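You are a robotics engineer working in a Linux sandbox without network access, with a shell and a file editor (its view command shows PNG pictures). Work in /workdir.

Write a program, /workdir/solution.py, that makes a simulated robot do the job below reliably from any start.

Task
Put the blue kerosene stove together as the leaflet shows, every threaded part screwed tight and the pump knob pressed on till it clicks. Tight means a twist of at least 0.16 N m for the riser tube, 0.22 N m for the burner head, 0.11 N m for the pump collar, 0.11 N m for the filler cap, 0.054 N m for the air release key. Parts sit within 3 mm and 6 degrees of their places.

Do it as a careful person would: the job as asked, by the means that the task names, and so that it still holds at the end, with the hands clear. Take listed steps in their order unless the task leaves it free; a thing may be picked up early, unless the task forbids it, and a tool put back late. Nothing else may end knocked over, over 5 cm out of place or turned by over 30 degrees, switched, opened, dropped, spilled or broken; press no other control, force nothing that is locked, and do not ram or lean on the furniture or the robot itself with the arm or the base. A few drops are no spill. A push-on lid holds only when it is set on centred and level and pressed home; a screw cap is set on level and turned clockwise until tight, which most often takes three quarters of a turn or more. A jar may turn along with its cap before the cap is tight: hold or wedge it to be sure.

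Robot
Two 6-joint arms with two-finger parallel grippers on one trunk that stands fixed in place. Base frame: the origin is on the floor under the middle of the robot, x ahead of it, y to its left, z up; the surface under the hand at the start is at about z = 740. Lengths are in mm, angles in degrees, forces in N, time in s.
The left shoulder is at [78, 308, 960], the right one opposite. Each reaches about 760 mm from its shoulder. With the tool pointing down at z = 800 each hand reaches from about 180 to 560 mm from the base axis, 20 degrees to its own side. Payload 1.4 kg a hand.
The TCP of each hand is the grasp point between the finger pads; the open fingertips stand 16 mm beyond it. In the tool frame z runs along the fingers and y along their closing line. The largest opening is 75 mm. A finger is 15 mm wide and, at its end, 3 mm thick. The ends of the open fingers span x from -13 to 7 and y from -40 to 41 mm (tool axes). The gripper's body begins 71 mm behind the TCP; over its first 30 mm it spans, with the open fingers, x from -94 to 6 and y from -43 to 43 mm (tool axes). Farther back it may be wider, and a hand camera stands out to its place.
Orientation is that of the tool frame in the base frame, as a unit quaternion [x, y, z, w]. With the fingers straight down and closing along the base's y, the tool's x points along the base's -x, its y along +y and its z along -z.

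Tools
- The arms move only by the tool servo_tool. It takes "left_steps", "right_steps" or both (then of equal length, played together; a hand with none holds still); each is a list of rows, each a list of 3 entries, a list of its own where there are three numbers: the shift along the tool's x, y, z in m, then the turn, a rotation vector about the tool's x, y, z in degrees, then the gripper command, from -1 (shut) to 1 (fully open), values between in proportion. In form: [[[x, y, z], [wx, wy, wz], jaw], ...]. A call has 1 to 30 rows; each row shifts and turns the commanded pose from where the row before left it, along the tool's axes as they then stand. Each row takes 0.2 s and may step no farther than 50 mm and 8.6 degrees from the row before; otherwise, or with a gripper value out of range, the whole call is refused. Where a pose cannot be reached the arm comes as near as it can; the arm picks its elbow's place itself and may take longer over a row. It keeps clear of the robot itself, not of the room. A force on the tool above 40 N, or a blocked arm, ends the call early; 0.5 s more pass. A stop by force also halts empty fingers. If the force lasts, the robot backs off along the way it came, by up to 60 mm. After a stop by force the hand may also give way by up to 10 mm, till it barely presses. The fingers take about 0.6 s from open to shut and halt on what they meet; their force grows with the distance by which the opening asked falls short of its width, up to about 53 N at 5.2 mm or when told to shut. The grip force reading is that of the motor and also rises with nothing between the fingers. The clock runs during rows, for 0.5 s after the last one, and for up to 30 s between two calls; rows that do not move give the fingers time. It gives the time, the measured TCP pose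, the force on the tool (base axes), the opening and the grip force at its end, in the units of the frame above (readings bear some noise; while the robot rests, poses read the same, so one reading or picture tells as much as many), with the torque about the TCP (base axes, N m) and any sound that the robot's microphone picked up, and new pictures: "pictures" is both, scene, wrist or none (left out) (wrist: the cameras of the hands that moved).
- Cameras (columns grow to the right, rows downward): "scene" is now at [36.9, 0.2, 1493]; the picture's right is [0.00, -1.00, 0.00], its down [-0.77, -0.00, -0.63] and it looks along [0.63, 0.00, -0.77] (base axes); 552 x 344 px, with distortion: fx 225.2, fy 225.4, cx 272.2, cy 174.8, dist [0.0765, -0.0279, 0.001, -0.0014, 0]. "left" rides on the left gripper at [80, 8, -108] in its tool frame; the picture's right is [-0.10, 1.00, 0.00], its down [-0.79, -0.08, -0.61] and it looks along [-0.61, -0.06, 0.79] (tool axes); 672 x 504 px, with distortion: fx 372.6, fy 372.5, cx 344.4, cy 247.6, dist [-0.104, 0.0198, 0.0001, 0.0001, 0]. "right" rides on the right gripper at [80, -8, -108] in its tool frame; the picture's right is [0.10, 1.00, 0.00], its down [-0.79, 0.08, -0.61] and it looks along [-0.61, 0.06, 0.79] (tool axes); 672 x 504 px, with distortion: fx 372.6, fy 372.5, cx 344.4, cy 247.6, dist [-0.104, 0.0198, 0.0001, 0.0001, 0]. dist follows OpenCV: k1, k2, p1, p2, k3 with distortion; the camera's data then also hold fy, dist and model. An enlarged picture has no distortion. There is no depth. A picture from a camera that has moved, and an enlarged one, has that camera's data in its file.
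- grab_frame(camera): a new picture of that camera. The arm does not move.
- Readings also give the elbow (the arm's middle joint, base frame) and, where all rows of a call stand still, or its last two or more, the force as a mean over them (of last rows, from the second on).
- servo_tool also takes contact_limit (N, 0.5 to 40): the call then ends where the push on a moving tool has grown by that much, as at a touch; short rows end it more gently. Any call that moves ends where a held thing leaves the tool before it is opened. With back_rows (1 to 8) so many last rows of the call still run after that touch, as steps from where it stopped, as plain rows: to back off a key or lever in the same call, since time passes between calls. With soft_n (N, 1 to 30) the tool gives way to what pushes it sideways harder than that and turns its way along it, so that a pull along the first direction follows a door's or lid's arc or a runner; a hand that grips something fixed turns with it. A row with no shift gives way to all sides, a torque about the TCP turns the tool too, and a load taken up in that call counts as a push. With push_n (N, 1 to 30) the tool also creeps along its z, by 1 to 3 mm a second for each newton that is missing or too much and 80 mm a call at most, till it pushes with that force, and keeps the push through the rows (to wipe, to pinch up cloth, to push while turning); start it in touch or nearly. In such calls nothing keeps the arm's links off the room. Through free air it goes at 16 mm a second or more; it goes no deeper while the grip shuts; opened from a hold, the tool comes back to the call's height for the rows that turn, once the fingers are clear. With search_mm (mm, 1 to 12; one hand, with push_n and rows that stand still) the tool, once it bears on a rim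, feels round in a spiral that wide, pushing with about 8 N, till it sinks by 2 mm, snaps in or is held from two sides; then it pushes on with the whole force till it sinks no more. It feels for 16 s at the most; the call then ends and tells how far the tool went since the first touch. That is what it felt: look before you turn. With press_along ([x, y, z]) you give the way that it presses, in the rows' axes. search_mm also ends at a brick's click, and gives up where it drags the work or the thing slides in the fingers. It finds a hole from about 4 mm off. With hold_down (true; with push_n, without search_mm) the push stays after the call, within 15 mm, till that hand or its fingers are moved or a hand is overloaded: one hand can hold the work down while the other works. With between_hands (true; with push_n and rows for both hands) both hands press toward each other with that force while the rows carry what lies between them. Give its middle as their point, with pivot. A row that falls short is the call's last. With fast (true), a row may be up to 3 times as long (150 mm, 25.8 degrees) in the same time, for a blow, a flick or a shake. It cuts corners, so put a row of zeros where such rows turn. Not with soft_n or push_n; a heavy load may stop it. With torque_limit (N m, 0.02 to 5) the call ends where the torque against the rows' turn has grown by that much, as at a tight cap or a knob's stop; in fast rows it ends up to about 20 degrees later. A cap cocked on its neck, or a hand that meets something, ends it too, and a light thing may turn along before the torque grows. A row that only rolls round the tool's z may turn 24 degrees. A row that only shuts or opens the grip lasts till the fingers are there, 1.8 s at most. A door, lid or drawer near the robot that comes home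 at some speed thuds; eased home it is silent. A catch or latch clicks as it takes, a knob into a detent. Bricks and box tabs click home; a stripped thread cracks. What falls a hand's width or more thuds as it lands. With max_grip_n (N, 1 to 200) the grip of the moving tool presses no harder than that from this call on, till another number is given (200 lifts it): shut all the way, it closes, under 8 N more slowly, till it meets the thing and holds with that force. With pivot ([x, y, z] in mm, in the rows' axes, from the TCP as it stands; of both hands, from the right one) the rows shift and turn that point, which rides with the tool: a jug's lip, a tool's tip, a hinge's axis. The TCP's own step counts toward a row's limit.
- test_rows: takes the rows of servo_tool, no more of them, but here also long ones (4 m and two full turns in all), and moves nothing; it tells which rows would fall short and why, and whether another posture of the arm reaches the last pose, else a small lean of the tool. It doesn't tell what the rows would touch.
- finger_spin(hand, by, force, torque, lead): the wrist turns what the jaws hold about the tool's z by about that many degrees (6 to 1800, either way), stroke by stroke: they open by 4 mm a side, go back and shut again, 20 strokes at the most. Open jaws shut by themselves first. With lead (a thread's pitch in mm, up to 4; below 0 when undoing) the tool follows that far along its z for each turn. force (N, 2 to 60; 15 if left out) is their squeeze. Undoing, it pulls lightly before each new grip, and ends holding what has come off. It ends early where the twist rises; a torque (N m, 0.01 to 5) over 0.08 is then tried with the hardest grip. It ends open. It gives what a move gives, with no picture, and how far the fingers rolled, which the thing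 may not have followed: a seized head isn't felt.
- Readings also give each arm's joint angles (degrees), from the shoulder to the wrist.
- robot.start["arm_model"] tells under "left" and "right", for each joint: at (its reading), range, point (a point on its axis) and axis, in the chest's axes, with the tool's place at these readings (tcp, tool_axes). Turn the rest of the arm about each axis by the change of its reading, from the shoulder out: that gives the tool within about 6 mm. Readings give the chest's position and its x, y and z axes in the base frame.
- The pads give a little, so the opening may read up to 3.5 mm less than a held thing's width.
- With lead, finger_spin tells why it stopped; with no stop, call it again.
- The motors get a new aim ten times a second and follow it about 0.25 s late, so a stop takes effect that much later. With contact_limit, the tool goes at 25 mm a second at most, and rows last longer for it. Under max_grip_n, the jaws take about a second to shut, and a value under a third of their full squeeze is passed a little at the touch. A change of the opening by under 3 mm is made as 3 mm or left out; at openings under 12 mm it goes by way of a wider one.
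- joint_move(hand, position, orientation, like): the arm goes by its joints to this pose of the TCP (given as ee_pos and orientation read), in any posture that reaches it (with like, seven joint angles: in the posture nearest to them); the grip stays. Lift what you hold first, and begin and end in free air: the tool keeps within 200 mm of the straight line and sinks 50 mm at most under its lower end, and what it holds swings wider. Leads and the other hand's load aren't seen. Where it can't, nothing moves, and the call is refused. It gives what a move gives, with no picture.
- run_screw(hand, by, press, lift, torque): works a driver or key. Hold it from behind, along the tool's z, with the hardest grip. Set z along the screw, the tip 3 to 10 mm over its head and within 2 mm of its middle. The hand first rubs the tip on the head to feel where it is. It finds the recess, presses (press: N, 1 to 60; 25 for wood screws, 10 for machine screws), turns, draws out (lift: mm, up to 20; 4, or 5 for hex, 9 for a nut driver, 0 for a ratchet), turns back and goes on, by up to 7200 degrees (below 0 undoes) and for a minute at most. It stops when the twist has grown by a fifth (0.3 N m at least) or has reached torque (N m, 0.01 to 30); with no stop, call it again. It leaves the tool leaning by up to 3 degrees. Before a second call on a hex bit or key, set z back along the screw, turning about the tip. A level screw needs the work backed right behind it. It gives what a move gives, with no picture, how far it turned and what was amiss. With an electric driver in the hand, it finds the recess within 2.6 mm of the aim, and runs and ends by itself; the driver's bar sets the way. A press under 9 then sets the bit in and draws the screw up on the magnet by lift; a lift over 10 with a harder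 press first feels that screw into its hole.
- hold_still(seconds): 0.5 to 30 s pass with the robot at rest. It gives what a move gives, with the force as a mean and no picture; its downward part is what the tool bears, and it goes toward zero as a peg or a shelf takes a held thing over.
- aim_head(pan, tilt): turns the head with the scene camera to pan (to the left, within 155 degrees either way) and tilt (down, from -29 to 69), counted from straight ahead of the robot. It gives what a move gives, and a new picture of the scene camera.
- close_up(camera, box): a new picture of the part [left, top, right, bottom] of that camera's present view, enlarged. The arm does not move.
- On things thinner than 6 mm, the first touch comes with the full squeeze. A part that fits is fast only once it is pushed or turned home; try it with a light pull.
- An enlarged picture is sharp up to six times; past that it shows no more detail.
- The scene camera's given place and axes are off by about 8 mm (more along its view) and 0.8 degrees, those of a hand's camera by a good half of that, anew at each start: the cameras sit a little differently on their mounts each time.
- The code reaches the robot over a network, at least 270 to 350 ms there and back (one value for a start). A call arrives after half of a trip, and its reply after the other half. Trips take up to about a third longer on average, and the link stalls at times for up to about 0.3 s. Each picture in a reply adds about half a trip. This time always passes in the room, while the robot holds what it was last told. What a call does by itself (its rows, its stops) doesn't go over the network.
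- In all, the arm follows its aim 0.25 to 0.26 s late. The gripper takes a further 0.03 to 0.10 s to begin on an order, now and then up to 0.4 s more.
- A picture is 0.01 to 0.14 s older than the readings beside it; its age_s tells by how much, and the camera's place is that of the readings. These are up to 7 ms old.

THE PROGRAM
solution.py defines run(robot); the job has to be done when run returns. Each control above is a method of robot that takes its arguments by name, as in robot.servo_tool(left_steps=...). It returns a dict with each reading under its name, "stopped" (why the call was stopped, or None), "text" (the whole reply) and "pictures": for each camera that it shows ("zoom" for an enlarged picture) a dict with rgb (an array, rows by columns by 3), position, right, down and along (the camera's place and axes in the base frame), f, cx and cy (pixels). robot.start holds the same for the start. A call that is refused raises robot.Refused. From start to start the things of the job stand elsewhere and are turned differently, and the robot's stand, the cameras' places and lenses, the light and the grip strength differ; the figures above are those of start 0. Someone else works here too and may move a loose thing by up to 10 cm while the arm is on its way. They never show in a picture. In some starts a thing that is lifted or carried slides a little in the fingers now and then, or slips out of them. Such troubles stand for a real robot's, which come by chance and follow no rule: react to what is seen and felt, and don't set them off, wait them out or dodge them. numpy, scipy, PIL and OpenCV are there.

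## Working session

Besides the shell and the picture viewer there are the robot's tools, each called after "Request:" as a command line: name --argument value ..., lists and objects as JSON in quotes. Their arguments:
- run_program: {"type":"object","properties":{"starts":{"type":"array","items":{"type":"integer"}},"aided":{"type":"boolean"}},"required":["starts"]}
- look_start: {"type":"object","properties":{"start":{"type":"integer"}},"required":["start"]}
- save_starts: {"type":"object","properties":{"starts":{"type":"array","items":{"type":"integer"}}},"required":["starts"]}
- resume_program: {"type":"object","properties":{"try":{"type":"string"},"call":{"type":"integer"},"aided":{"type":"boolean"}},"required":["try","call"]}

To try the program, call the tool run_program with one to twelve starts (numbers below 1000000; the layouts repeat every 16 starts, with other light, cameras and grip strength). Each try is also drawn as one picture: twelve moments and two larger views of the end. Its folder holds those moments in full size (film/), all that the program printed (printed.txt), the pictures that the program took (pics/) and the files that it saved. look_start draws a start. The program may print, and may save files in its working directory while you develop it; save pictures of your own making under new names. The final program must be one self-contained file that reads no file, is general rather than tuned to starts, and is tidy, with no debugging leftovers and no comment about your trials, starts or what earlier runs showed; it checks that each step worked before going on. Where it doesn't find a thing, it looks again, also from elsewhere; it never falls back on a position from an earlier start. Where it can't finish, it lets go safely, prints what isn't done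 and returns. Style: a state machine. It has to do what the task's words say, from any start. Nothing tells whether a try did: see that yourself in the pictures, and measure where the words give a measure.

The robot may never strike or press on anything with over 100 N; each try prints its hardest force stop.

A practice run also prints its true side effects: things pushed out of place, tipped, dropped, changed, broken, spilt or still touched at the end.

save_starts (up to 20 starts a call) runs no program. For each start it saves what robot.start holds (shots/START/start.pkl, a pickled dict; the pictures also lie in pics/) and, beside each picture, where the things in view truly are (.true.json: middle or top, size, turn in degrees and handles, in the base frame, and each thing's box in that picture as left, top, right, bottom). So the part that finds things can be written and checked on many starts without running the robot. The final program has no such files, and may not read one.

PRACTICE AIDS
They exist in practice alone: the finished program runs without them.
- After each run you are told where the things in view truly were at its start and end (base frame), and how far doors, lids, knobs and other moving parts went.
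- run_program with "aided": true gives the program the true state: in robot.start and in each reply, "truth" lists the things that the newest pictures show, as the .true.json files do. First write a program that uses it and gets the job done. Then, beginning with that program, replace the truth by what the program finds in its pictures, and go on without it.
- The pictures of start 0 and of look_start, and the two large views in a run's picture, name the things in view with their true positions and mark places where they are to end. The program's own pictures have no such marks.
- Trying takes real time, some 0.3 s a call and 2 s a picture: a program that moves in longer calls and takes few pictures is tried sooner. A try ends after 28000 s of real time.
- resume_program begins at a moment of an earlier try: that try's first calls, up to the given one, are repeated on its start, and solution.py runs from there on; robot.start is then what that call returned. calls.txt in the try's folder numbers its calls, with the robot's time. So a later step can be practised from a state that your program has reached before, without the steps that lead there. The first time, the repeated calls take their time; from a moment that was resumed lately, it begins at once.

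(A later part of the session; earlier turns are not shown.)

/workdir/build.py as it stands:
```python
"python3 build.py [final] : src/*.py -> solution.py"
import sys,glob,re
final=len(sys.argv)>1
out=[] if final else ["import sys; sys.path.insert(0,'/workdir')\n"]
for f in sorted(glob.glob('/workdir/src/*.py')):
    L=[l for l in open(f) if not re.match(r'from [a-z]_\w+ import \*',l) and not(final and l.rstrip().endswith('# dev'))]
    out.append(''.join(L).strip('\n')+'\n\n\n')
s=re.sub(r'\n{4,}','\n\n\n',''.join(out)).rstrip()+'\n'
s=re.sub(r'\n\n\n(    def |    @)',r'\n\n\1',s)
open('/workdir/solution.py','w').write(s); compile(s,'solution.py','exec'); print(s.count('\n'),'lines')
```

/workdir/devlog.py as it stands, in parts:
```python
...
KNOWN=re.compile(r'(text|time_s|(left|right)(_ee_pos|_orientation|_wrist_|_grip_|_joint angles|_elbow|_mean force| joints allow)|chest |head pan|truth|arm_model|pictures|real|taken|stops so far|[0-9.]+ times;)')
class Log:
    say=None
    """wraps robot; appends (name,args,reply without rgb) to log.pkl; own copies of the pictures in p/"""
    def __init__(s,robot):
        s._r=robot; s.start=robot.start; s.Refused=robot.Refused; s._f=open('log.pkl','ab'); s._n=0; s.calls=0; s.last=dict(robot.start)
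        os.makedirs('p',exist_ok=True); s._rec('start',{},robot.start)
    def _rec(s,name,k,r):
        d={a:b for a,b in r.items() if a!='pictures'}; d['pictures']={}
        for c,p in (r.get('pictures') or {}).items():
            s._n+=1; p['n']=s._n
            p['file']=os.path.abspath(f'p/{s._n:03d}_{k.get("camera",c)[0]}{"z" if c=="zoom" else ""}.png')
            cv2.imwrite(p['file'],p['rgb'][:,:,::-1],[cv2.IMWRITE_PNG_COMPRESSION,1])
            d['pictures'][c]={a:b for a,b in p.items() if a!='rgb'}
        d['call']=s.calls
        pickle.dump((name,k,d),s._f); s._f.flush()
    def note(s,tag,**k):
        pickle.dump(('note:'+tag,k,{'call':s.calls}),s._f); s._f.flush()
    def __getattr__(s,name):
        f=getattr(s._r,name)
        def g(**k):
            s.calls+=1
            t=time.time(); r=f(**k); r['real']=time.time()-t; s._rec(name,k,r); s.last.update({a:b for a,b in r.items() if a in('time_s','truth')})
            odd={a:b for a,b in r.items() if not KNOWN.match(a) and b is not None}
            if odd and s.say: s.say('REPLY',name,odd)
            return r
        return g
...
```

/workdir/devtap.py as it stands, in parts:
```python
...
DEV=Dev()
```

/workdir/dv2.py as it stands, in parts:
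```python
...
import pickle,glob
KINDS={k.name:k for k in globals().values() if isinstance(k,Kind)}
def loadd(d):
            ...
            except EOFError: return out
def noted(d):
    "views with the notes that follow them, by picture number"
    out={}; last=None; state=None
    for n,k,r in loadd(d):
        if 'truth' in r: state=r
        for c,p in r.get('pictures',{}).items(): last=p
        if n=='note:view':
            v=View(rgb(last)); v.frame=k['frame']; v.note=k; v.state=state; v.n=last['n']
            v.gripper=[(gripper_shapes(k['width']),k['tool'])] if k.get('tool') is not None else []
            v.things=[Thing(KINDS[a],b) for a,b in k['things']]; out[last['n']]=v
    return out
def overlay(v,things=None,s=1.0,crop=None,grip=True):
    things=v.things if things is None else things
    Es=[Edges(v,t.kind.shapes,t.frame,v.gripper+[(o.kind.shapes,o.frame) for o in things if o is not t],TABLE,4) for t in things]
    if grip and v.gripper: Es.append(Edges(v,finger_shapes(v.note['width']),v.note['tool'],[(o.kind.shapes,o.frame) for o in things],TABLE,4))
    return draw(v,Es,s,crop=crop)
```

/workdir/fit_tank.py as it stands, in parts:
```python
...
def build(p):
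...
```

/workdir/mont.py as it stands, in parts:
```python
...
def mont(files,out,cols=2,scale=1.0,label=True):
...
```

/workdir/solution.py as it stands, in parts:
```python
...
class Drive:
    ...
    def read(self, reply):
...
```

```bash
cd /workdir; ls runs | tail -6; cut -c1-230 runs/016_start19/dev.txt | head -90
```

```text
015_start113
016_start0
016_start19
016_start21
016_start4
mock_start2
35s c10 p10 left fingers [-.30 -3.9 1.7] .61
38s c12 p11 sight tank 102.3 [31.9 -12.0 6.8 -.60 -3.7 .09] .81 381
41s c14 p12 sight tank 16.8 [3.4 -3.8 3.1 -.59 -.32 -.48] .82 437
45s c16 p13 right fingers [7.1 -3.1 -1.4] .71
52s c19 p14 sight tank 92.6 [20.8 12.4 10.8 2.5 -3.4 -1.9] .80 364
56s c21 p15 sight tank 17.2 [-4.1 10.8 .19 .85 -.38 .57] .82 342
56s c21 p15 haul [330.0 55.0] 0 (riser tube)
62s c23 p16 refresh ((r tube .95 12) (r head .96 11))
62s c23 p16 sight riser tube 6.0 [-.49 -.53 -.49 -.08 .83 -1.6] .86 75
62s c23 p16 before right riser tube 0 -106.5 [-11.2 -.32 .00 .00 .00 1.3]
68s c25 p16 place_at ([-1.1 1.2 -1.0])
69s c26 p16 shut 24.7 [-1.2 1.2 -.74]
82s c31 p16 put riser tube [299.9 -427.2 740.0] ((T [537.8 -206.7] .00 57.0 -149.0 0))
82s c31 p16 haul [330.0 55.0] 0 ()
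88s c33 p17 sight tank 6.7 [.66 2.0 1.8 -.26 -.36 -.06] .83 330
90s c34 p17 place_at ([-.88 -.60 -2.9])
94s c36 p18 sight tank 7.7 [.81 .17 -.90 -.03 -.27 -.14] .66 334
99s c38 p18 place_at ([2.6 .23 -1.3] [-1.8 -1.4 -1.4])
101s c39 p18 tank grips (15.1 21.8)
103s c40 p18 drag .06 ([-.18 .09 1.6] [-.19 -.09 5.4]) ([-.00 .00 2.0] [-.00 -.00 2.0]) (T [542.4 105.3] -92.0 0)
105s c41 p18 drag .17 ([-1.6 .03 2.7] [-2.1 -.80 6.4]) ([-10.9 -.91 .83] [-11.6 -3.7 -1.7]) (T [528.0 107.3] -90.0 1)
106s c42 p18 drag .18 ([-4.3 -.40 4.6] [-6.9 -3.1 9.4]) ([-19.1 -4.0 .52] [-25.5 -11.6 -3.7]) (T [515.0 102.3] -90.0 0)
108s c43 p18 drag .32 ([-5.5 -.55 5.5] [-9.1 -4.1 11.0]) ([-8.9 -1.2 .34] [-13.9 -7.0 -2.0]) (T [478.0 93.3] -90.0 0)
110s c44 p18 drag .54 ([-5.3 -.31 5.6] [-9.0 -4.3 11.5]) ([1.3 1.7 .21] [-3.9 -3.9 -1.0]) (T [430.2 79.3] -91.0 0)
112s c45 p18 drag .75 ([-4.6 .34 5.4] [-8.8 -4.4 11.2]) ([5.2 4.7 -.20] [.40 -.88 -.99]) (T [389.4 68.3] -92.0 0)
114s c46 p18 drag .97 ([-4.0 1.0 5.4] [-8.6 -4.4 10.9]) ([3.7 5.3 -.55] [.75 -.88 -.73]) (T [348.6 58.2] -93.0 0)
115s c47 p18 drag 1.0 ([-3.6 1.6 5.2] [-8.6 -4.4 10.6]) ([1.3 5.1 -1.4] [-.98 -.84 -1.2]) (T [346.6 58.2] -93.0 1)
128s c54 p19 sight tank 40.2 [1.7 2.8 1.9 -.09 .65 -.49] .81 358
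128s c54 p19 refresh ((er cap .92 11) (er cap .96 10) (ng cup .92 12) (r head .87 2))
133s c56 p20 sight tank 7.5 [.00 -2.8 2.0 -.48 -.02 .28] .82 354
133s c56 p20 refresh ((er cap .98 6))
137s c58 p21 sight tank 5 [.19 .31 .81 .21 .25 -.09] .80 333
137s c58 p21 refresh ((er cap .98 10) (collar .87 14) (ng cup .93 2) (r head .89 0))
148s c61 p22 sight tank 9.3 [-5.6 1.7 .39 .04 .48 .34] .76 297
148s c61 p22 refresh ()
152s c63 p23 sight tank 5 [.33 .86 1.2 .09 -.07 .20] .78 340
152s c63 p23 refresh ()
156s c65 p24 sight tank 5 [-.72 .11 .02 -.16 .18 .21] .79 322
156s c65 p24 refresh ((er cap .95 4))
156s c65 p24 tank [330.7 54.0 740.0] -93.5 (T [347.6 58.2] -93.0 0)
156s c65 p24 ===== riser tube
162s c67 p25 refresh ((se key .94 7) (collar .93 9) (r tube .97 2))
162s c67 p25 sight riser tube 6.0 [-.00 -.41 1.2 -.06 -.26 -1.0] .85 77
162s c67 p25 before right riser tube 0 2.5 [.43 1.3 .00 .00 .00 -.99]
168s c69 p25 place_at ([.46 1.00 -.30])
169s c70 p25 shut 24.7 [-.18 .61 -.14]
178s c74 p27 in hand [1.0 -.03 -1.8 .42 -.02 -.40] .69 254
178s c74 p27 sight tank 5 [-.16 .56 .95 .06 .07 -.05] .73 577
178s c74 p27 measured [-4.4 .30 18.4] .74 24.7 ((T [.39 -3.6] 49.0 107.0 46.0 1))
183s c76 p27 place_at ([3.1 .75 .06] [.23 .31 .37])
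183s c78 p29 in hand [.02 .03 -.03 -.04 -.01 .05] .71 245
183s c78 p29 sight tank 5 [-1.7 .16 -.36 .01 .27 .04] .74 568
183s c78 p29 measured [1.5 -.43 13.8] .06 24.7 ((T [.13 1.4] 45.0 102.0 45.0 0))
192s c83 p29 place_at ([-1.8 -1.2 -1.6] [-.85 .11 -1.0] [-.56 .44 .64] [.11 1.5 1.7] [1.0 2.6 1.7])
194s c84 p29 lower 1 0.0 [-.15 .35 7.0] .34 24.7 ((T [.18 .44] 38.0 95.0 45.0 1))
194s c86 p31 in hand [-.01 .03 .01 -.06 -.02 -.05] .70 241
194s c86 p31 sight tank 5 [-.88 -.02 -.29 -.04 .05 .13] .74 562
194s c86 p31 measured [.17 .34 7.0] .35 24.7 ((T [.18 .44] 38.0 95.0 45.0 1))
200s c87 p31 stir 0.6 [-.79 -.09 4.0] .52 24.7 ((T [-.76 -.62] 35.0 92.0 45.0 0))
202s c88 p31 lower 0 2.0 [-1.2 .17 3.5] .52 24.7 ((T [-.76 -.62] 35.0 92.0 45.0 0))
205s c89 p31 stir [-1.0 -.04 3.5] .52 24.7 ((T [-.76 -.62] 35.0 92.0 45.0 0))
235s c90 p31 REPLY finger_spin {'stopped': 'the arm has no room for the strokes', 'fingers rolled': 213.0, 'strokes': 5}
235s c90 p31 spun [.46 -4.7 -4.9] 5.0 27.0 ((T [-.76 .59] 34.0 91.0 -171.0 0))
240s c95 p33 sight tank 5 [-1.2 .06 1.3 1.3 .74 .09] .59 826
240s c95 p33 SITS riser tube [.69 .02 2.0 .11 -1.8 6.2] .74 ((T [-.76 .59] 34.0 91.0 -180.0 0))
240s c95 p33 ===== priming cup
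250s c97 p34 refresh ((p knob .88 7) (er cap .91 11) (er cap .96 12) (collar .97 4) (ng cup .95 8) (r head .96 5))
250s c97 p34 sight priming cup 6.0 [1.7 -.12 -4.7 -.04 .53 .53] .61 81
250s c97 p34 before right priming cup 0 -33.5 [5.7 5.5 .00 .00 .00 .00]
258s c101 p34 place_at ([1.1 1.5 -2.1] [1.2 1.5 -1.9] [1.0 1.3 -1.7])
261s c102 p34 shut 48.4 [-1.2 1.00 -1.2]
267s c106 p36 in hand [-.73 .21 -1.6 -.24 -.47 .03] .58 262
267s c106 p36 sight tank 5 [2.1 2.1 2.0 -.10 -.45 .15] .68 553
267s c106 p36 measured [-9.2 1.1 20.0] .90 47.8 ((T [-.45 -8.4] 96.0 111.0 15.0 1))
274s c109 p36 place_at ([2.4 .29 4.4] [.36 1.4 3.2] [-.41 .21 .64])
274s c111 p38 in hand [-.25 -.12 .03 .42 -.88 .03] .59 254
274s c111 p38 sight tank 5 [.08 .37 .00 -.25 -.05 .11] .66 512
274s c111 p38 measured [.97 .44 17.6] 1.1 47.8 ((T [1.2 1.7] 94.0 108.0 15.0 1))
282s c115 p38 place_at ([-4.3 -3.4 -2.0] [-1.2 .28 .55] [-.56 -.16 .47] [.17 .18 .60])
284s c116 p38 lower 5 0.0 [.10 -.07 12.5] .13 47.8 ((T [2.2 .69] 91.0 104.0 14.0 0))
284s c118 p40 in hand [-.23 .02 -.10 -.02 -.74 .01] .61 237
284s c118 p40 sight tank 5 [-.21 1.2 -1.6 -.20 -.06 .24] .70 542
284s c118 p40 measured [.65 -.83 14.3] .76 47.8 ((T [2.2 .69] 91.0 104.0 14.0 0))
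290s c119 p40 stir 0.6 [-.11 -1.1 13.9] .62 47.8 ((T [2.2 .69] 91.0 105.0 14.0 0))
294s c120 p40 stir 1.2 [-.57 -1.1 13.7] .57 47.8 ((T [2.2 .69] 91.0 105.0 14.0 0))
297s c121 p40 stir 2.0 [-1.00 -.98 13.8] .53 47.8 ((T [2.2 .69] 91.0 105.0 14.0 0))
303s c126 p42 sight tank 5 [.19 2.2 .67 .03 -.19 .22] .60 785
303s c126 p42 SITS priming cup [-2.0 3.2 7.0 -1.5 -.58 -.12] .07 ((T [-21.1 37.9] 10.0 23.0 -68.0 0))
303s c126 p42 ===== burner head
310s c128 p43 refresh ((er cap .98 3) (se key .97 1) (r head .96 2))
```

```bash
cd /workdir; ls -l --time-style=full-iso runs/016_start19/p/001* runs/016_start19/dev.txt runs/016_start21/dev.txt runs/016_start19/film.png | cut -c24-; ls runs/016_start0 runs/016_start4; wc -l runs/016_start{0,4}/dev.txt; cut -c1-200 runs/016_start0/dev.txt | grep -v "refresh\|sight\|drag\|in hand" | head -70
```

```text
t   18697 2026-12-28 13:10:56.390556547 +0000 runs/016_start19/dev.txt
t 1546347 1970-01-01 00:00:00.000000000 +0000 runs/016_start19/film.png
t  326460 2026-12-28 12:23:07.242556547 +0000 runs/016_start19/p/001_s.png
t   15442 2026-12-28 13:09:16.890556547 +0000 runs/016_start21/dev.txt
runs/016_start0:
dev.txt
log.pkl
p
pics
printed.txt
solution.py

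runs/016_start4:
dev.txt
log.pkl
p
pics
printed.txt
solution.py
  1681 runs/016_start0/dev.txt
  1143 runs/016_start4/dev.txt
  2824 total
35s c10 p10 left fingers [.49 -1.5 6.4] .60
45s c16 p13 right fingers [-.75 -2.4 3.0] .75
55s c21 p15 haul [330.0 55.0] 0 ()
60s c22 p15 REPLY servo_tool {'left hand out of reach, approached as far as the arm can': 'row 13 (row 13: the arm would meet the other arm; short by 20.0 mm and 1.0 degrees)'}
62s c24 p16 REPLY servo_tool {'left hand out of reach, approached as far as the arm can': 'row 2 (row 2: the arm would meet the other arm; short by 10.0 mm and 0.0 degrees)'}
63s c25 p16 REPLY servo_tool {'left hand out of reach, approached as far as the arm can': 'row 1 (row 1: the arm would meet the other arm; short by 40.0 mm and 1.0 degrees)'}
64s c26 p16 REPLY servo_tool {'left hand out of reach, approached as far as the arm can': 'row 1 (row 1: the arm would meet the other arm; short by 39.0 mm and 1.0 degrees)'}
66s c27 p16 REPLY servo_tool {'left hand out of reach, approached as far as the arm can': 'row 1 (row 1: the arm would meet the other arm; short by 40.0 mm and 1.0 degrees)'}
67s c28 p16 REPLY servo_tool {'left hand out of reach, approached as far as the arm can': 'row 1 (row 1: the arm would meet the other arm; short by 39.0 mm and 1.0 degrees)'}
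67s c28 p16 place_at ([8.0 -14.2 -217.3] [7.7 -14.0 -217.2] [7.6 -14.0 -217.1] [7.4 -13.8 -217.1] [7.2 -13.7 -217.0])
73s c32 p17 place_at ([2.3 3.3 -2.2] [-.89 .73 -1.7])
75s c33 p17 tank grips (.00 22.4)
120s c53 p24 leaflet
120s c53 p24 tank [538.7 108.8 740.0] -96.7 (T [526.3 104.8] -97.0 0)
120s c53 p24 haul [330.0 55.0] 0 ()
131s c58 p25 place_at ([-3.8 -1.7 -3.1] [-.16 -3.3 .82] [.06 -2.3 .91])
132s c59 p25 REPLY servo_tool {'right hand out of reach, approached as far as the arm can': 'row 3 (row 3: the arm would meet the other arm; short by 6.0 mm and 1.0 degrees)'}
138s c63 p26 place_at ([12.1 3.1 -9.4] [1.5 -3.0 -2.2] [.46 -1.8 -1.4])
140s c64 p26 tank grips (14.8 22.4)
150s c70 p26 REPLY servo_tool {'left hand out of reach, approached as far as the arm can': "row 4 (row 4: the arm would meet the robot's body; short by 9.0 mm and 0.0 degrees)"}
194s c90 p33 leaflet
194s c90 p33 tank [350.4 53.3 740.0] -97.4 (T [340.5 51.6] -98.0 0)
194s c90 p33 haul [330.0 55.0] 0 ()
202s c93 p34 REPLY servo_tool {'left hand out of reach, approached as far as the arm can': "row 4 (row 4: the arm would meet the robot's body; short by 11.0 mm and 0.0 degrees)"}
203s c94 p34 REPLY servo_tool {'left hand out of reach, approached as far as the arm can': "row 1 (row 1: the arm would meet the robot's body; short by 29.0 mm and 3.0 degrees)"}
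204s c95 p34 REPLY servo_tool {'left hand out of reach, approached as far as the arm can': "row 1 (row 1: the arm would meet the robot's body; short by 28.0 mm and 3.0 degrees)"}
205s c96 p34 REPLY servo_tool {'left hand out of reach, approached as far as the arm can': "row 1 (row 1: the arm would meet the robot's body; short by 28.0 mm and 3.0 degrees)"}
206s c97 p34 REPLY servo_tool {'left hand out of reach, approached as far as the arm can': "row 1 (row 1: the arm would meet the robot's body; short by 27.0 mm and 3.0 degrees)"}
206s c97 p34 place_at ([11.4 -2.4 -7.9] [10.8 -1.9 -7.8] [10.7 -1.8 -7.9] [10.6 -1.7 -7.9] [10.4 -1.5 -7.9])
208s c98 p34 REPLY servo_tool {'right hand out of reach, approached as far as the arm can': 'row 7 (row 7: the arm would meet the other arm; short by 10.0 mm and 1.0 degrees)'}
217s c104 p35 place_at ([6.9 7.3 -.50] [6.0 6.2 -1.2] [6.6 6.2 -.79] [6.3 5.7 -.93] [6.3 5.4 -.78])
219s c105 p35 tank grips (14.8 22.8)
227s c110 p35 REPLY servo_tool {'left hand out of reach, approached as far as the arm can': "row 4 (row 4: the arm would meet the robot's body; short by 4.0 mm and 1.0 degrees)"}
229s c111 p35 REPLY servo_tool {'left hand out of reach, approached as far as the arm can': "row 1 (row 1: the arm would meet the robot's body; short by 8.0 mm and 2.0 degrees)"}
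271s c129 p42 leaflet
271s c129 p42 tank [345.6 54.1 740.0] -96.0 (T [335.1 52.9] -96.0 0)
271s c129 p42 ===== riser tube
275s c131 p43 before right riser tube 0 -66.3 [-.45 3.0 .00 .00 .00 -9.3]
286s c137 p43 place_at ([-17.7 -8.0 4.7] [6.9 2.7 14.7] [-10.7 -4.9 -7.8] [-2.5 -1.5 .47] [.10 -.57 4.7])
287s c138 p43 shut 24.7 [-1.7 -1.4 4.8]
293s c142 p45 measured [2.6 4.2 18.7] .58 24.7 ((T [-3.5 3.5] 49.0 107.0 105.0 1))
302s c147 p45 place_at ([-7.6 -6.4 -3.4] [1.0 3.4 1.8] [-1.4 -2.1 -1.2] [-2.2 -2.8 .34] [.29 .53 .51])
302s c149 p47 measured [2.2 -1.1 12.8] .34 24.7 ((T [1.5 4.0] 44.0 101.0 104.0 1))
311s c154 p47 place_at ([-2.0 1.1 -1.3] [-4.8 -3.8 -2.8] [-3.2 -4.0 -2.8] [.93 3.2 1.7] [-.45 .42 -.55])
313s c155 p47 lower 1 0.0 [1.6 -.29 6.6] .40 24.7 ((T [.73 1.9] 38.0 95.0 104.0 1))
313s c157 p49 measured [-.15 .06 6.7] .47 24.7 ((T [.73 1.9] 38.0 95.0 104.0 1))
319s c158 p49 stir 0.6 [-.52 -.15 3.8] .62 24.7 ((T [-.16 .85] 35.0 92.0 104.0 0))
320s c159 p49 lower 0 2.0 [.01 .00 3.7] .55 24.7 ((T [-.16 .85] 35.0 92.0 104.0 0))
323s c160 p49 stir [-.13 -.23 3.7] .65 24.7 ((T [-.16 .85] 35.0 92.0 104.0 0))
327s c162 p49 turn 0 60 0.00 0.11 [-.25 1.4 3.7] .85 25.1 ((T [-.16 .85] 35.0 92.0 45.0 0))
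328s c163 p49 turn 0 120 0.02 0.07 [2.0 2.4 4.0] .32 25.1 ((T [-.16 .85] 35.0 92.0 -14.0 0))
330s c164 p49 turn 0 180 0.03 0.1 [1.3 .45 3.3] .26 25.1 ((T [-.16 .85] 34.0 91.0 -74.0 0))
340s c168 p49 turn 1 60 0.02 0.1 [.52 -6.2 -.10] 1.9 25.1 ((T [-.16 .85] 34.0 91.0 -135.0 0))
342s c169 p49 turn 1 120 0.00 0.11 [-4.0 -3.5 .67] 1.8 25.1 ((T [-.16 .85] 34.0 91.0 166.0 0))
344s c170 p49 turn 1 180 0.03 0.09 [-5.3 2.3 -.65] .98 25.1 ((T [-.16 .85] 34.0 91.0 106.0 0))
354s c174 p49 turn 2 60 0.02 0.07 [.83 -5.9 -3.1] 1.7 25.8 ((T [-.16 .85] 34.0 91.0 51.0 0))
356s c175 p49 turn 2 120 0.03 0.05 [-2.7 -2.3 -2.7] 1.4 25.1 ((T [-.16 .85] 33.0 90.0 -14.0 0))
358s c176 p49 turn 2 180 0.01 0.04 [-3.4 1.7 -3.6] .83 25.1 ((T [-.16 .85] 33.0 90.0 -74.0 0))
367s c180 p49 turn 3 60 0.01 0.11 [.91 -6.0 -7.1] 1.8 25.1 ((T [-.16 .85] 33.0 90.0 -135.0 0))
369s c181 p49 turn 3 120 0.00 0.09 [-4.1 -3.5 -6.8] 1.9 25.1 ((T [-.16 .85] 33.0 90.0 166.0 0))
371s c182 p49 turn 3 180 -0.02 0.08 [-4.9 2.3 -8.0] .99 25.1 ((T [-.16 .85] 33.0 90.0 106.0 0))
381s c186 p49 turn 4 60 0.03 0.11 [.67 -4.9 -11.0] 1.7 25.1 ((T [-.16 .85] 32.0 89.0 48.0 0))
383s c187 p49 turn 4 120 0.01 0.11 [-3.3 -2.7 -10.7] 1.5 25.1 ((T [-.16 .85] 32.0 89.0 -12.0 0))
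385s c188 p49 turn 4 180 0.02 0.09 [-4.1 1.9 -11.4] 1.1 25.1 ((T [-.16 .85] 32.0 89.0 -73.0 0))
395s c192 p49 turn 5 60 0.02 0.09 [1.1 -5.3 -12.8] 1.8 25.1 ((T [-.16 .85] 32.0 89.0 -133.0 0))
396s c193 p49 turn 5 120 0.05 0.09 [-3.5 -3.3 -12.4] 1.6 24.7 ((T [-.16 .85] 32.0 89.0 167.0 0))
398s c194 p49 turn 5 180 0.05 0.12 [-4.5 2.2 -13.0] 1.0 24.7 ((T [-.16 .85] 31.0 88.0 106.0 0))
408s c198 p49 turn 6 60 0.11 0.26 [1.5 -6.7 -16.0] 2.3 27.4 ((T [-.17 -.35] 31.0 88.0 65.0 0))
410s c199 p49 turn 6 120 0.03 0.05 [-8.9 -7.9 -15.0] 3.3 24.7 ((T [-.05 -1.3] 31.0 88.0 -14.0 0))
412s c200 p49 turn 6 180 -0.01 0.05 [-11.4 4.5 -16.9] 1.9 24.3 ((T [-.05 -1.3] 31.0 88.0 -73.0 0))
```

```bash
cd /workdir; f(){ cut -c1-190 runs/016_start$1/dev.txt | grep -v "refresh\|sight \|drag\|in hand\|place_at\|turn \|stir [01]" | sed 's/ c[0-9]* / /; s/((T/(T/; s/ hand out of reach, approached as far as the arm can//; s/REPLY servo_tool//' ; }; f 0 | sed -n '72,190p'
```

```text
636s p66 put burner head [426.8 -348.8 740.0] (T [392.9 121.5] .00 46.0 22.0 0))
636s p66 ===== burner head
643s p67 before right burner head 0 5.4 [-2.4 -1.5 .00 .00 .00 .00]
651s p67 shut 49.4 [.65 1.1 1.4]
660s p67 put burner head [428.5 -350.1 740.0] (T [392.3 126.4] .00 46.0 22.0 0))
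660s p67 ===== burner head
666s p68 before right burner head 0 5.2 [1.9 1.6 .00 .00 .00 .00]
677s p68 shut 49.4 [-1.5 .32 -1.4]
687s p68 put burner head [428.1 -348.2 740.0] (T [392.7 123.5] .00 46.0 22.0 0))
687s p68 ===== burner head
693s p69 before right burner head 0 5.3 [-.49 -.55 .00 .00 .00 .00]
703s p69 shut 49.4 [-.74 .33 -.05]
713s p69 put burner head [428.1 -349.4 740.0] (T [392.6 124.4] .00 46.0 22.0 0))
713s p69 ===== burner head
718s p70 before right burner head 0 5.3 [.04 -.63 .00 .00 .00 .00]
730s p70 shut 49.4 [-1.4 .01 .58]
739s p70 put burner head [428.0 -349.8 740.0] (T [392.6 124.4] .00 46.0 22.0 0))
739s p70 ===== burner head
745s p71 before right burner head 0 5.3 [.41 .90 .00 .00 .00 -.00]
752s p71 shut 49.4 [-.75 -.46 1.2]
762s p71 put burner head [428.6 -350.0 740.0] (T [393.5 124.6] .00 46.0 23.0 0))
762s p71 ===== burner head
768s p72 before right burner head 0 5.4 [-.09 .12 .00 .00 .00 -.00]
775s p72 shut 49.4 [-.25 -.85 .36]
784s p72 put burner head [428.2 -350.1 740.0] (T [393.5 124.6] .00 46.0 23.0 0))
784s p72 ===== burner head
790s p73 before right burner head 0 5.4 [.58 .41 .00 .00 .00 -.00]
797s p73 shut 49.4 [-1.8 .51 .78]
806s p73 put burner head [426.7 -350.3 740.0] (T [393.8 122.6] .00 46.0 23.0 0))
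806s p73 ===== burner head
812s p74 before right burner head 0 5.4 [-.45 .94 .00 .00 .00 .00]
820s p74 shut 49.4 [-.67 -1.0 .61]
830s p74 put burner head [428.4 -349.0 740.0] (T [393.5 124.6] .00 46.0 23.0 0))
830s p74 ===== burner head
836s p75 before right burner head 0 5.3 [.10 .31 .00 .00 .00 -.00]
846s p75 shut 49.4 [-.18 -.47 -1.0]
856s p75 put burner head [427.8 -349.4 740.0] (T [393.7 123.6] .00 46.0 24.0 0))
856s p75 ===== burner head
861s p76 before right burner head 0 5.3 [-.30 -.43 .00 .00 .00 .00]
870s p76 shut 49.4 [-.21 -1.1 1.1]
880s p76 put burner head [428.7 -348.6 740.0] (T [393.5 124.6] .00 46.0 24.0 0))
880s p76 ===== burner head
885s p77 before right burner head 0 5.3 [-.14 -.46 .00 .00 .00 .00]
897s p77 shut 49.4 [-2.2 .01 -.69]
906s p77 put burner head [428.6 -349.5 740.0] (T [392.6 124.4] .00 46.0 24.0 0))
906s p77 ===== burner head
912s p78 before right burner head 0 5.4 [.01 .66 .00 .00 .00 .00]
924s p78 shut 49.4 [1.9 -.95 -.14]
933s p78 put burner head [427.7 -349.7 740.0] (T [392.8 122.5] .00 46.0 24.0 0))
933s p78 ===== burner head
939s p79 before right burner head 0 5.3 [-.20 -.20 .00 .00 .00 .00]
945s p79 shut 49.4 [-2.0 .28 .19]
955s p79 put burner head [430.0 -348.9 740.0] (T [392.6 124.4] .00 46.0 24.0 0))
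955s p79 ===== burner head
960s p80 before right burner head 0 5.2 [.02 .06 .00 .00 .00 -.00]
968s p80 shut 49.4 [1.0 -.08 2.1]
978s p80 put burner head [429.3 -349.2 740.0] (T [391.6 124.3] .00 46.0 24.0 0))
978s p80 ===== burner head
984s p81 before right burner head 0 5.4 [-.17 1.6 .00 .00 .00 .00]
991s p81 shut 49.4 [-1.3 -.77 -.36]
1000s p81 put burner head [426.1 -347.5 740.0] (T [390.9 121.2] .00 46.0 24.0 0))
1000s p81 ===== burner head
1006s p82 before right burner head 0 5.5 [.17 .33 .00 .00 .00 .00]
1018s p82 shut 49.4 [-1.3 .79 -.20]
1027s p82 put burner head [429.4 -349.4 740.0] (T [391.6 124.3] .00 46.0 25.0 0))
1027s p82 ===== burner head
1034s p83 before right burner head 0 5.2 [-.89 2.0 .00 .00 .00 -.00]
1040s p83 shut 49.4 [-2.0 .00 -1.5]
1050s p83 put burner head [427.2 -348.3 740.0] (T [391.8 122.3] .00 46.0 25.0 0))
1050s p83 ===== burner head
1055s p84 before right burner head 0 5.3 [-.80 .92 .00 .00 .00 .00]
1064s p84 shut 49.4 [1.2 -.71 1.1]
1073s p84 put burner head [428.9 -348.7 740.0] (T [391.4 125.3] .00 46.0 25.0 0))
1073s p84 ===== burner head
1079s p85 before right burner head 0 5.5 [1.0 1.4 .00 .00 .00 .00]
1092s p85 shut 49.4 [.36 -.12 .22]
1101s p85 put burner head [429.7 -349.0 740.0] (T [391.4 125.3] .00 46.0 26.0 0))
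1101s p85 ===== burner head
1107s p86 before right burner head 0 5.1 [-.07 1.0 .00 .00 .00 -.00]
1117s p86 shut 49.4 [-.23 -.38 .30]
1126s p86 put burner head [429.5 -350.1 740.0] (T [392.4 125.4] .00 46.0 26.0 0))
1126s p86 ===== burner head
1132s p87 before right burner head 0 5.4 [.42 -.16 .00 .00 .00 .00]
1140s p87 shut 49.4 [1.2 -.61 2.5]
1150s p87 put burner head [428.4 -349.9 740.0] (T [392.6 124.4] .00 46.0 26.0 0))
1150s p87 ===== burner head
1155s p88 before right burner head 0 5.3 [.13 -.40 .00 .00 .00 -.00]
1166s p88 shut 49.4 [-1.6 .08 -1.2]
1176s p88 put burner head [426.7 -349.5 740.0] (T [392.8 122.5] .00 46.0 26.0 0))
1176s p88 ===== burner head
1181s p89 before right burner head 0 5.3 [-.06 .94 .00 .00 .00 .00]
1189s p89 shut 49.4 [.19 -.84 .88]
1198s p89 put burner head [429.5 -349.0 740.0] (T [392.4 125.4] .00 46.0 26.0 0))
1198s p89 ===== burner head
1204s p90 before right burner head 0 5.5 [.26 .16 .00 .00 .00 -.00]
1213s p90 shut 49.4 [1.4 -1.1 1.8]
1222s p90 put burner head [428.8 -349.7 740.0] (T [392.6 124.4] .00 46.0 27.0 0))
1222s p90 ===== burner head
1228s p91 before right burner head 0 5.3 [.13 .99 .00 .00 .00 -.00]
1236s p91 shut 49.4 [-1.4 -1.2 .57]
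1245s p91 put burner head [427.8 -349.8 740.0] (T [392.7 123.5] .00 46.0 27.0 0))
1245s p91 ===== burner head
1251s p92 before right burner head 0 5.2 [.81 .46 .00 .00 .00 .00]
1258s p92 shut 49.4 [-.63 .95 .85]
1267s p92 put burner head [428.0 -350.0 740.0] (T [392.7 123.5] .00 46.0 27.0 0))
1267s p92 ===== burner head
1273s p93 before right burner head 0 5.3 [.96 .79 .00 .00 .00 .00]
1281s p93 shut 49.4 [1.3 -.77 3.4]
1291s p93 put burner head [427.9 -349.0 740.0] (T [392.8 122.5] .00 46.0 27.0 0))
1291s p93 ===== burner head
1296s p94 before right burner head 0 5.1 [-.30 .27 .00 .00 .00 -.00]
1305s p94 shut 49.4 [.73 -.27 1.1]
1314s p94 put burner head [427.9 -348.9 740.0] (T [392.7 123.5] .00 46.0 27.0 0))
1314s p94 ===== burner head
1320s p95 before right burner head 0 5.2 [-.34 .38 .00 .00 .00 .00]
1328s p95 shut 49.4 [-.30 -.08 .87]
1338s p95 put burner head [427.5 -348.6 740.0] (T [391.8 122.3] .00 46.0 27.0 0))
1338s p95 ===== burner head
1343s p96 before right burner head 0 5.0 [.05 .72 .00 .00 .00 .00]
```

```bash
cd /workdir; python3 - <<'E'
p='/workdir/devlog.py'; s=open(p).read()
s=s.replace("            s.calls+=1\n","            s.calls+=1\n            if s.last.get('time_s',0)>s.limit or s.calls>1500: raise Cut()\n")
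s=s.replace("class Log:\n    say=None","class Cut(BaseException): pass\nclass Log:\n    say=None; limit=1200")
open(p,'w').write(s)
E
cat > lg.sh <<'E'
#!/bin/bash
# lg.sh RUN_startN [exclude-regex]
cut -c1-220 /workdir/runs/$1/dev.txt | grep -v "${2:-refresh\|sight \|drag\|in hand\|place_at\|turn }" | sed 's/ c[0-9]* / /; s/((T /(T/; s/))$/)/; s/ hand out of reach, approached as far as the arm can//; s/REPLY servo_tool//; s/ \.00/ 0/g; s/-\.00/0/g; s/\.0 / /g'
E
chmod +x lg.sh; ./lg.sh 016_start21 "refresh\|sight \|drag\|in hand\|place_at\|turn \|stir [01]\|before\|shut" | head -100
```

```text
38s p10 left fingers [6.2 -4.1 -11.2] .63
48s p13 right fingers [4.7 -8.4 -5.5] .71
58s p15 haul [330 55.0] 0 (riser tube)
84s p16 put riser tube [327 -326.3 740.0] (T[422.6 -159.5] 0 57 -111 0)
84s p16 haul [330 55.0] 0 ()
104s p18 tank grips (15.2 22.0)
119s p18  {'left': "row 3 (row 3: the arm would meet the robot's body; short by 3 mm and 0 degrees)"}
156s p24 tank [326.6 54.6 740.0] -93.6 (T [322.6 59.2] -93 0)
156s p24 ===== riser tube
178s p27 measured [-10.6 .32 13.5] .83 24.4 (T[.65 -8.6] 44 102 46 1)
184s p29 measured [1.4 .30 12.9] .09 24.4 (T[.08 2.4] 44 101 45 1)
191s p29 lower 1 0 [-1 -.33 7.2] .14 24.4 (T[2.1 1.5] 39 96 45 0)
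191s p31 measured [.39 -1.7 7.9] .19 24.4 (T[2.1 1.5] 39 96 45 0)
204s p31 stir 2 [.04 -1.5 7.8] .20 24.4 (T[2.1 1.5] 39 96 45 0)
205s p31 lower 0 2 [-.21 -.87 7.8] .22 24.4 (T[2.1 1.5] 39 96 45 0)
209s p31 stir [-.42 -.75 7.7] .21 24.4 (T[2.1 1.5] 39 96 45 0)
232s p31 spun [.16 -2.6 -12.5] 5.7 7.6 (T[-44.5 -5.9] 4 63 99 64)
237s p33 ===== priming cup
263s p36 measured [.92 -12.5 24.8] .22 48.4 (T[14.2 .17] 102 115 27 0)
272s p38 measured [2 -1.7 14.8] .29 48.4 (T[3.2 .59] 92 105 44 0)
283s p38 lower 5 0 [2.4 1.1 8.0] .24 48.4 (T[.18 .44] 86 99 45 0)
283s p40 measured [1.6 1.9 8.3] .26 48.4 (T[.18 .44] 85 98 44 0)
290s p40 lower 0 2 [.02 -1.6 -4.2] .46 48.4 (T[3.3 -1.4] 72 86 45 1)
295s p42 ===== burner head
315s p45 measured [-6.1 .82 19.0] .59 48.4 (T[-.50 -5.6] 97 143 178 0)
318s p47 measured [1.2 .21 15.3] .35 48.4 (T[.13 1.4] 93 140 177 1)
328s p47 lower 3 0 [.19 .40 4.5] .18 48.4 (T[.18 .44] 82 129 177 1)
330s p47 lower 0 2 [.50 .59 2.7] .05 48.4 (T[-.81 .38] 80 127 177 1)
333s p47 stir [-6.5 -5.8 .69] 1.8 48.4 (T[6.5 -5.2] 77 125 177 2)
387s p47 spun [-4.6 8.4 -70.6] 2.2 7.2 (T[-59.9 -37.8] -7 68 129 65)
392s p49 ===== inner burner cap
392s p49 tight route -10
415s p52 TROUBLE Trouble('the inner burner cap does not show in the fingers') 
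430s p52 ===== outer burner cap
451s p55 TROUBLE Trouble('the outer burner cap does not show in the fingers') 
465s p55 ===== leg
490s p58 TROUBLE Trouble('the tank is not in sight') 
506s p58 ===== leg
526s p61 measured [.19 30.6 42.9] 1.6 7.6 (T[-425.4 -36.9] 0 8 -28 90) (T [-272.5 159.4] 9 164 -87 1) (T [2.3 -58.5] 52 206 -53 1)
538s p63 TROUBLE Trouble('the leg does not show in the fingers') 
547s p63  {'heard': 'thud'}
552s p63 ===== leg
570s p66 TROUBLE Trouble('the leg does not show in the fingers') 
584s p66 ===== pot ring
590s p67 ===== pot ring
594s p68 TROUBLE Lost('the pot ring is not in sight') 
602s p68 ===== filler cap
635s p70 put filler cap [435.6 -95.1 740.0] (T[138.3 116.8] 0 24 -84 0)
635s p70 ===== filler cap
659s p73 TROUBLE Trouble('the tank is not in sight') 
675s p73 ===== air release key
695s p76 measured [2.4 -.66 21.1] 1.5 4 (T[165.9 -27.9] 145 167 -120 0)
702s p78 measured [-.35 -.14 11.4] .35 4 (T[166.1 -30.9] 135 158 -119 1)
713s p78 lower 0 0 [-.48 .49 -.75] .23 4 (T[166.1 -30.9] 123 146 -119 2)
714s p78 lower 0 2 [-.15 -1.3 -.60] .19 4 (T[166.1 -30.9] 123 146 -119 1)
787s p78 spun [9 -9.6 -10.8] 2.7 0 (T[199.5 -19.2] 100 122 136 111)
792s p80 SITS air release key [-1.4 -6.1 -.05 2.6 .82 -1.1] .04 (T[199.5 -19.2] 100 122 136 111)
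792s p80 ===== pump plunger
817s p83 measured [-14.2 -6.8 58.4] 2 4.8 (T[172.6 16.5] 132 233 -32 1)
826s p85 TROUBLE Trouble('the pump plunger does not show in the fingers') 
841s p85 ===== pump collar
847s p86 TROUBLE Lost('the pump collar is not in sight') 
855s p86 ===== pump knob
881s p89 measured [3.5 -.16 23.1] .54 24 (T[165.8 31.1] 193 216 96 2)
886s p91 measured [-.19 -.03 14.6] .34 24 (T[166 27.2] 184 208 96 2)
897s p91 lower 3 0 [.95 -.86 2.4] .53 24 (T[166 28.1] 172 196 96 2)
898s p91 lower 0 2 [.57 -.51 -1.9] .50 24 (T[166 28.1] 167 191 96 2)
903s p93 SITS pump knob [.10 .93 4.5 -.61 .09 -.01] .04 (T[-5.7 303.5] -4 29 128 93)
```

```bash
cd /workdir; cat > ov.py <<'E'
"python3 ov.py cols scale run:pic[,pic] ...  -> v/a.png (model as believed when the picture was taken); suffix r = raw"
import sys; from dv2 import *
cols,sc=int(sys.argv[1]),float(sys.argv[2]); ims=[]
for a in sys.argv[3:]:
    d,ps=a.split(':'); V=noted(d,[int(p.rstrip('r')) for p in ps.split(',')])
    for p in ps.split(','):
        v=V[int(p.rstrip('r'))]; im=v.rgb[:,:,::-1].copy() if p.endswith('r') else overlay(v)
        im=np.clip(im*min(2.0,110/np.median(v.rgb.mean(2)+20)),0,255).astype(np.uint8); cv2.putText(im,d[-3:]+':'+p,(4,20),0,.7,(0,255,255),2); ims.append(im)
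mont(ims,'/workdir/v/a.png',cols,sc)
E
python3 - <<'E'
p='/workdir/dv2.py'; s=open(p).read()
s=s.replace("def noted(d):","def noted(d,only=None):").replace("if n=='note:view':","if n=='note:view' and (only is None or last['n'] in only):")
s=s.replace("KINDS={k.name:k for k in globals().values()","KINDS={k.name:k for k in list(globals().values())")
open(p,'w').write(s)
E
python3 ov.py 3 0.7 016_start19:39,40,40r 016_start21:52r,55r,58r,63r,66r,85r
```

```text
(no output)
```

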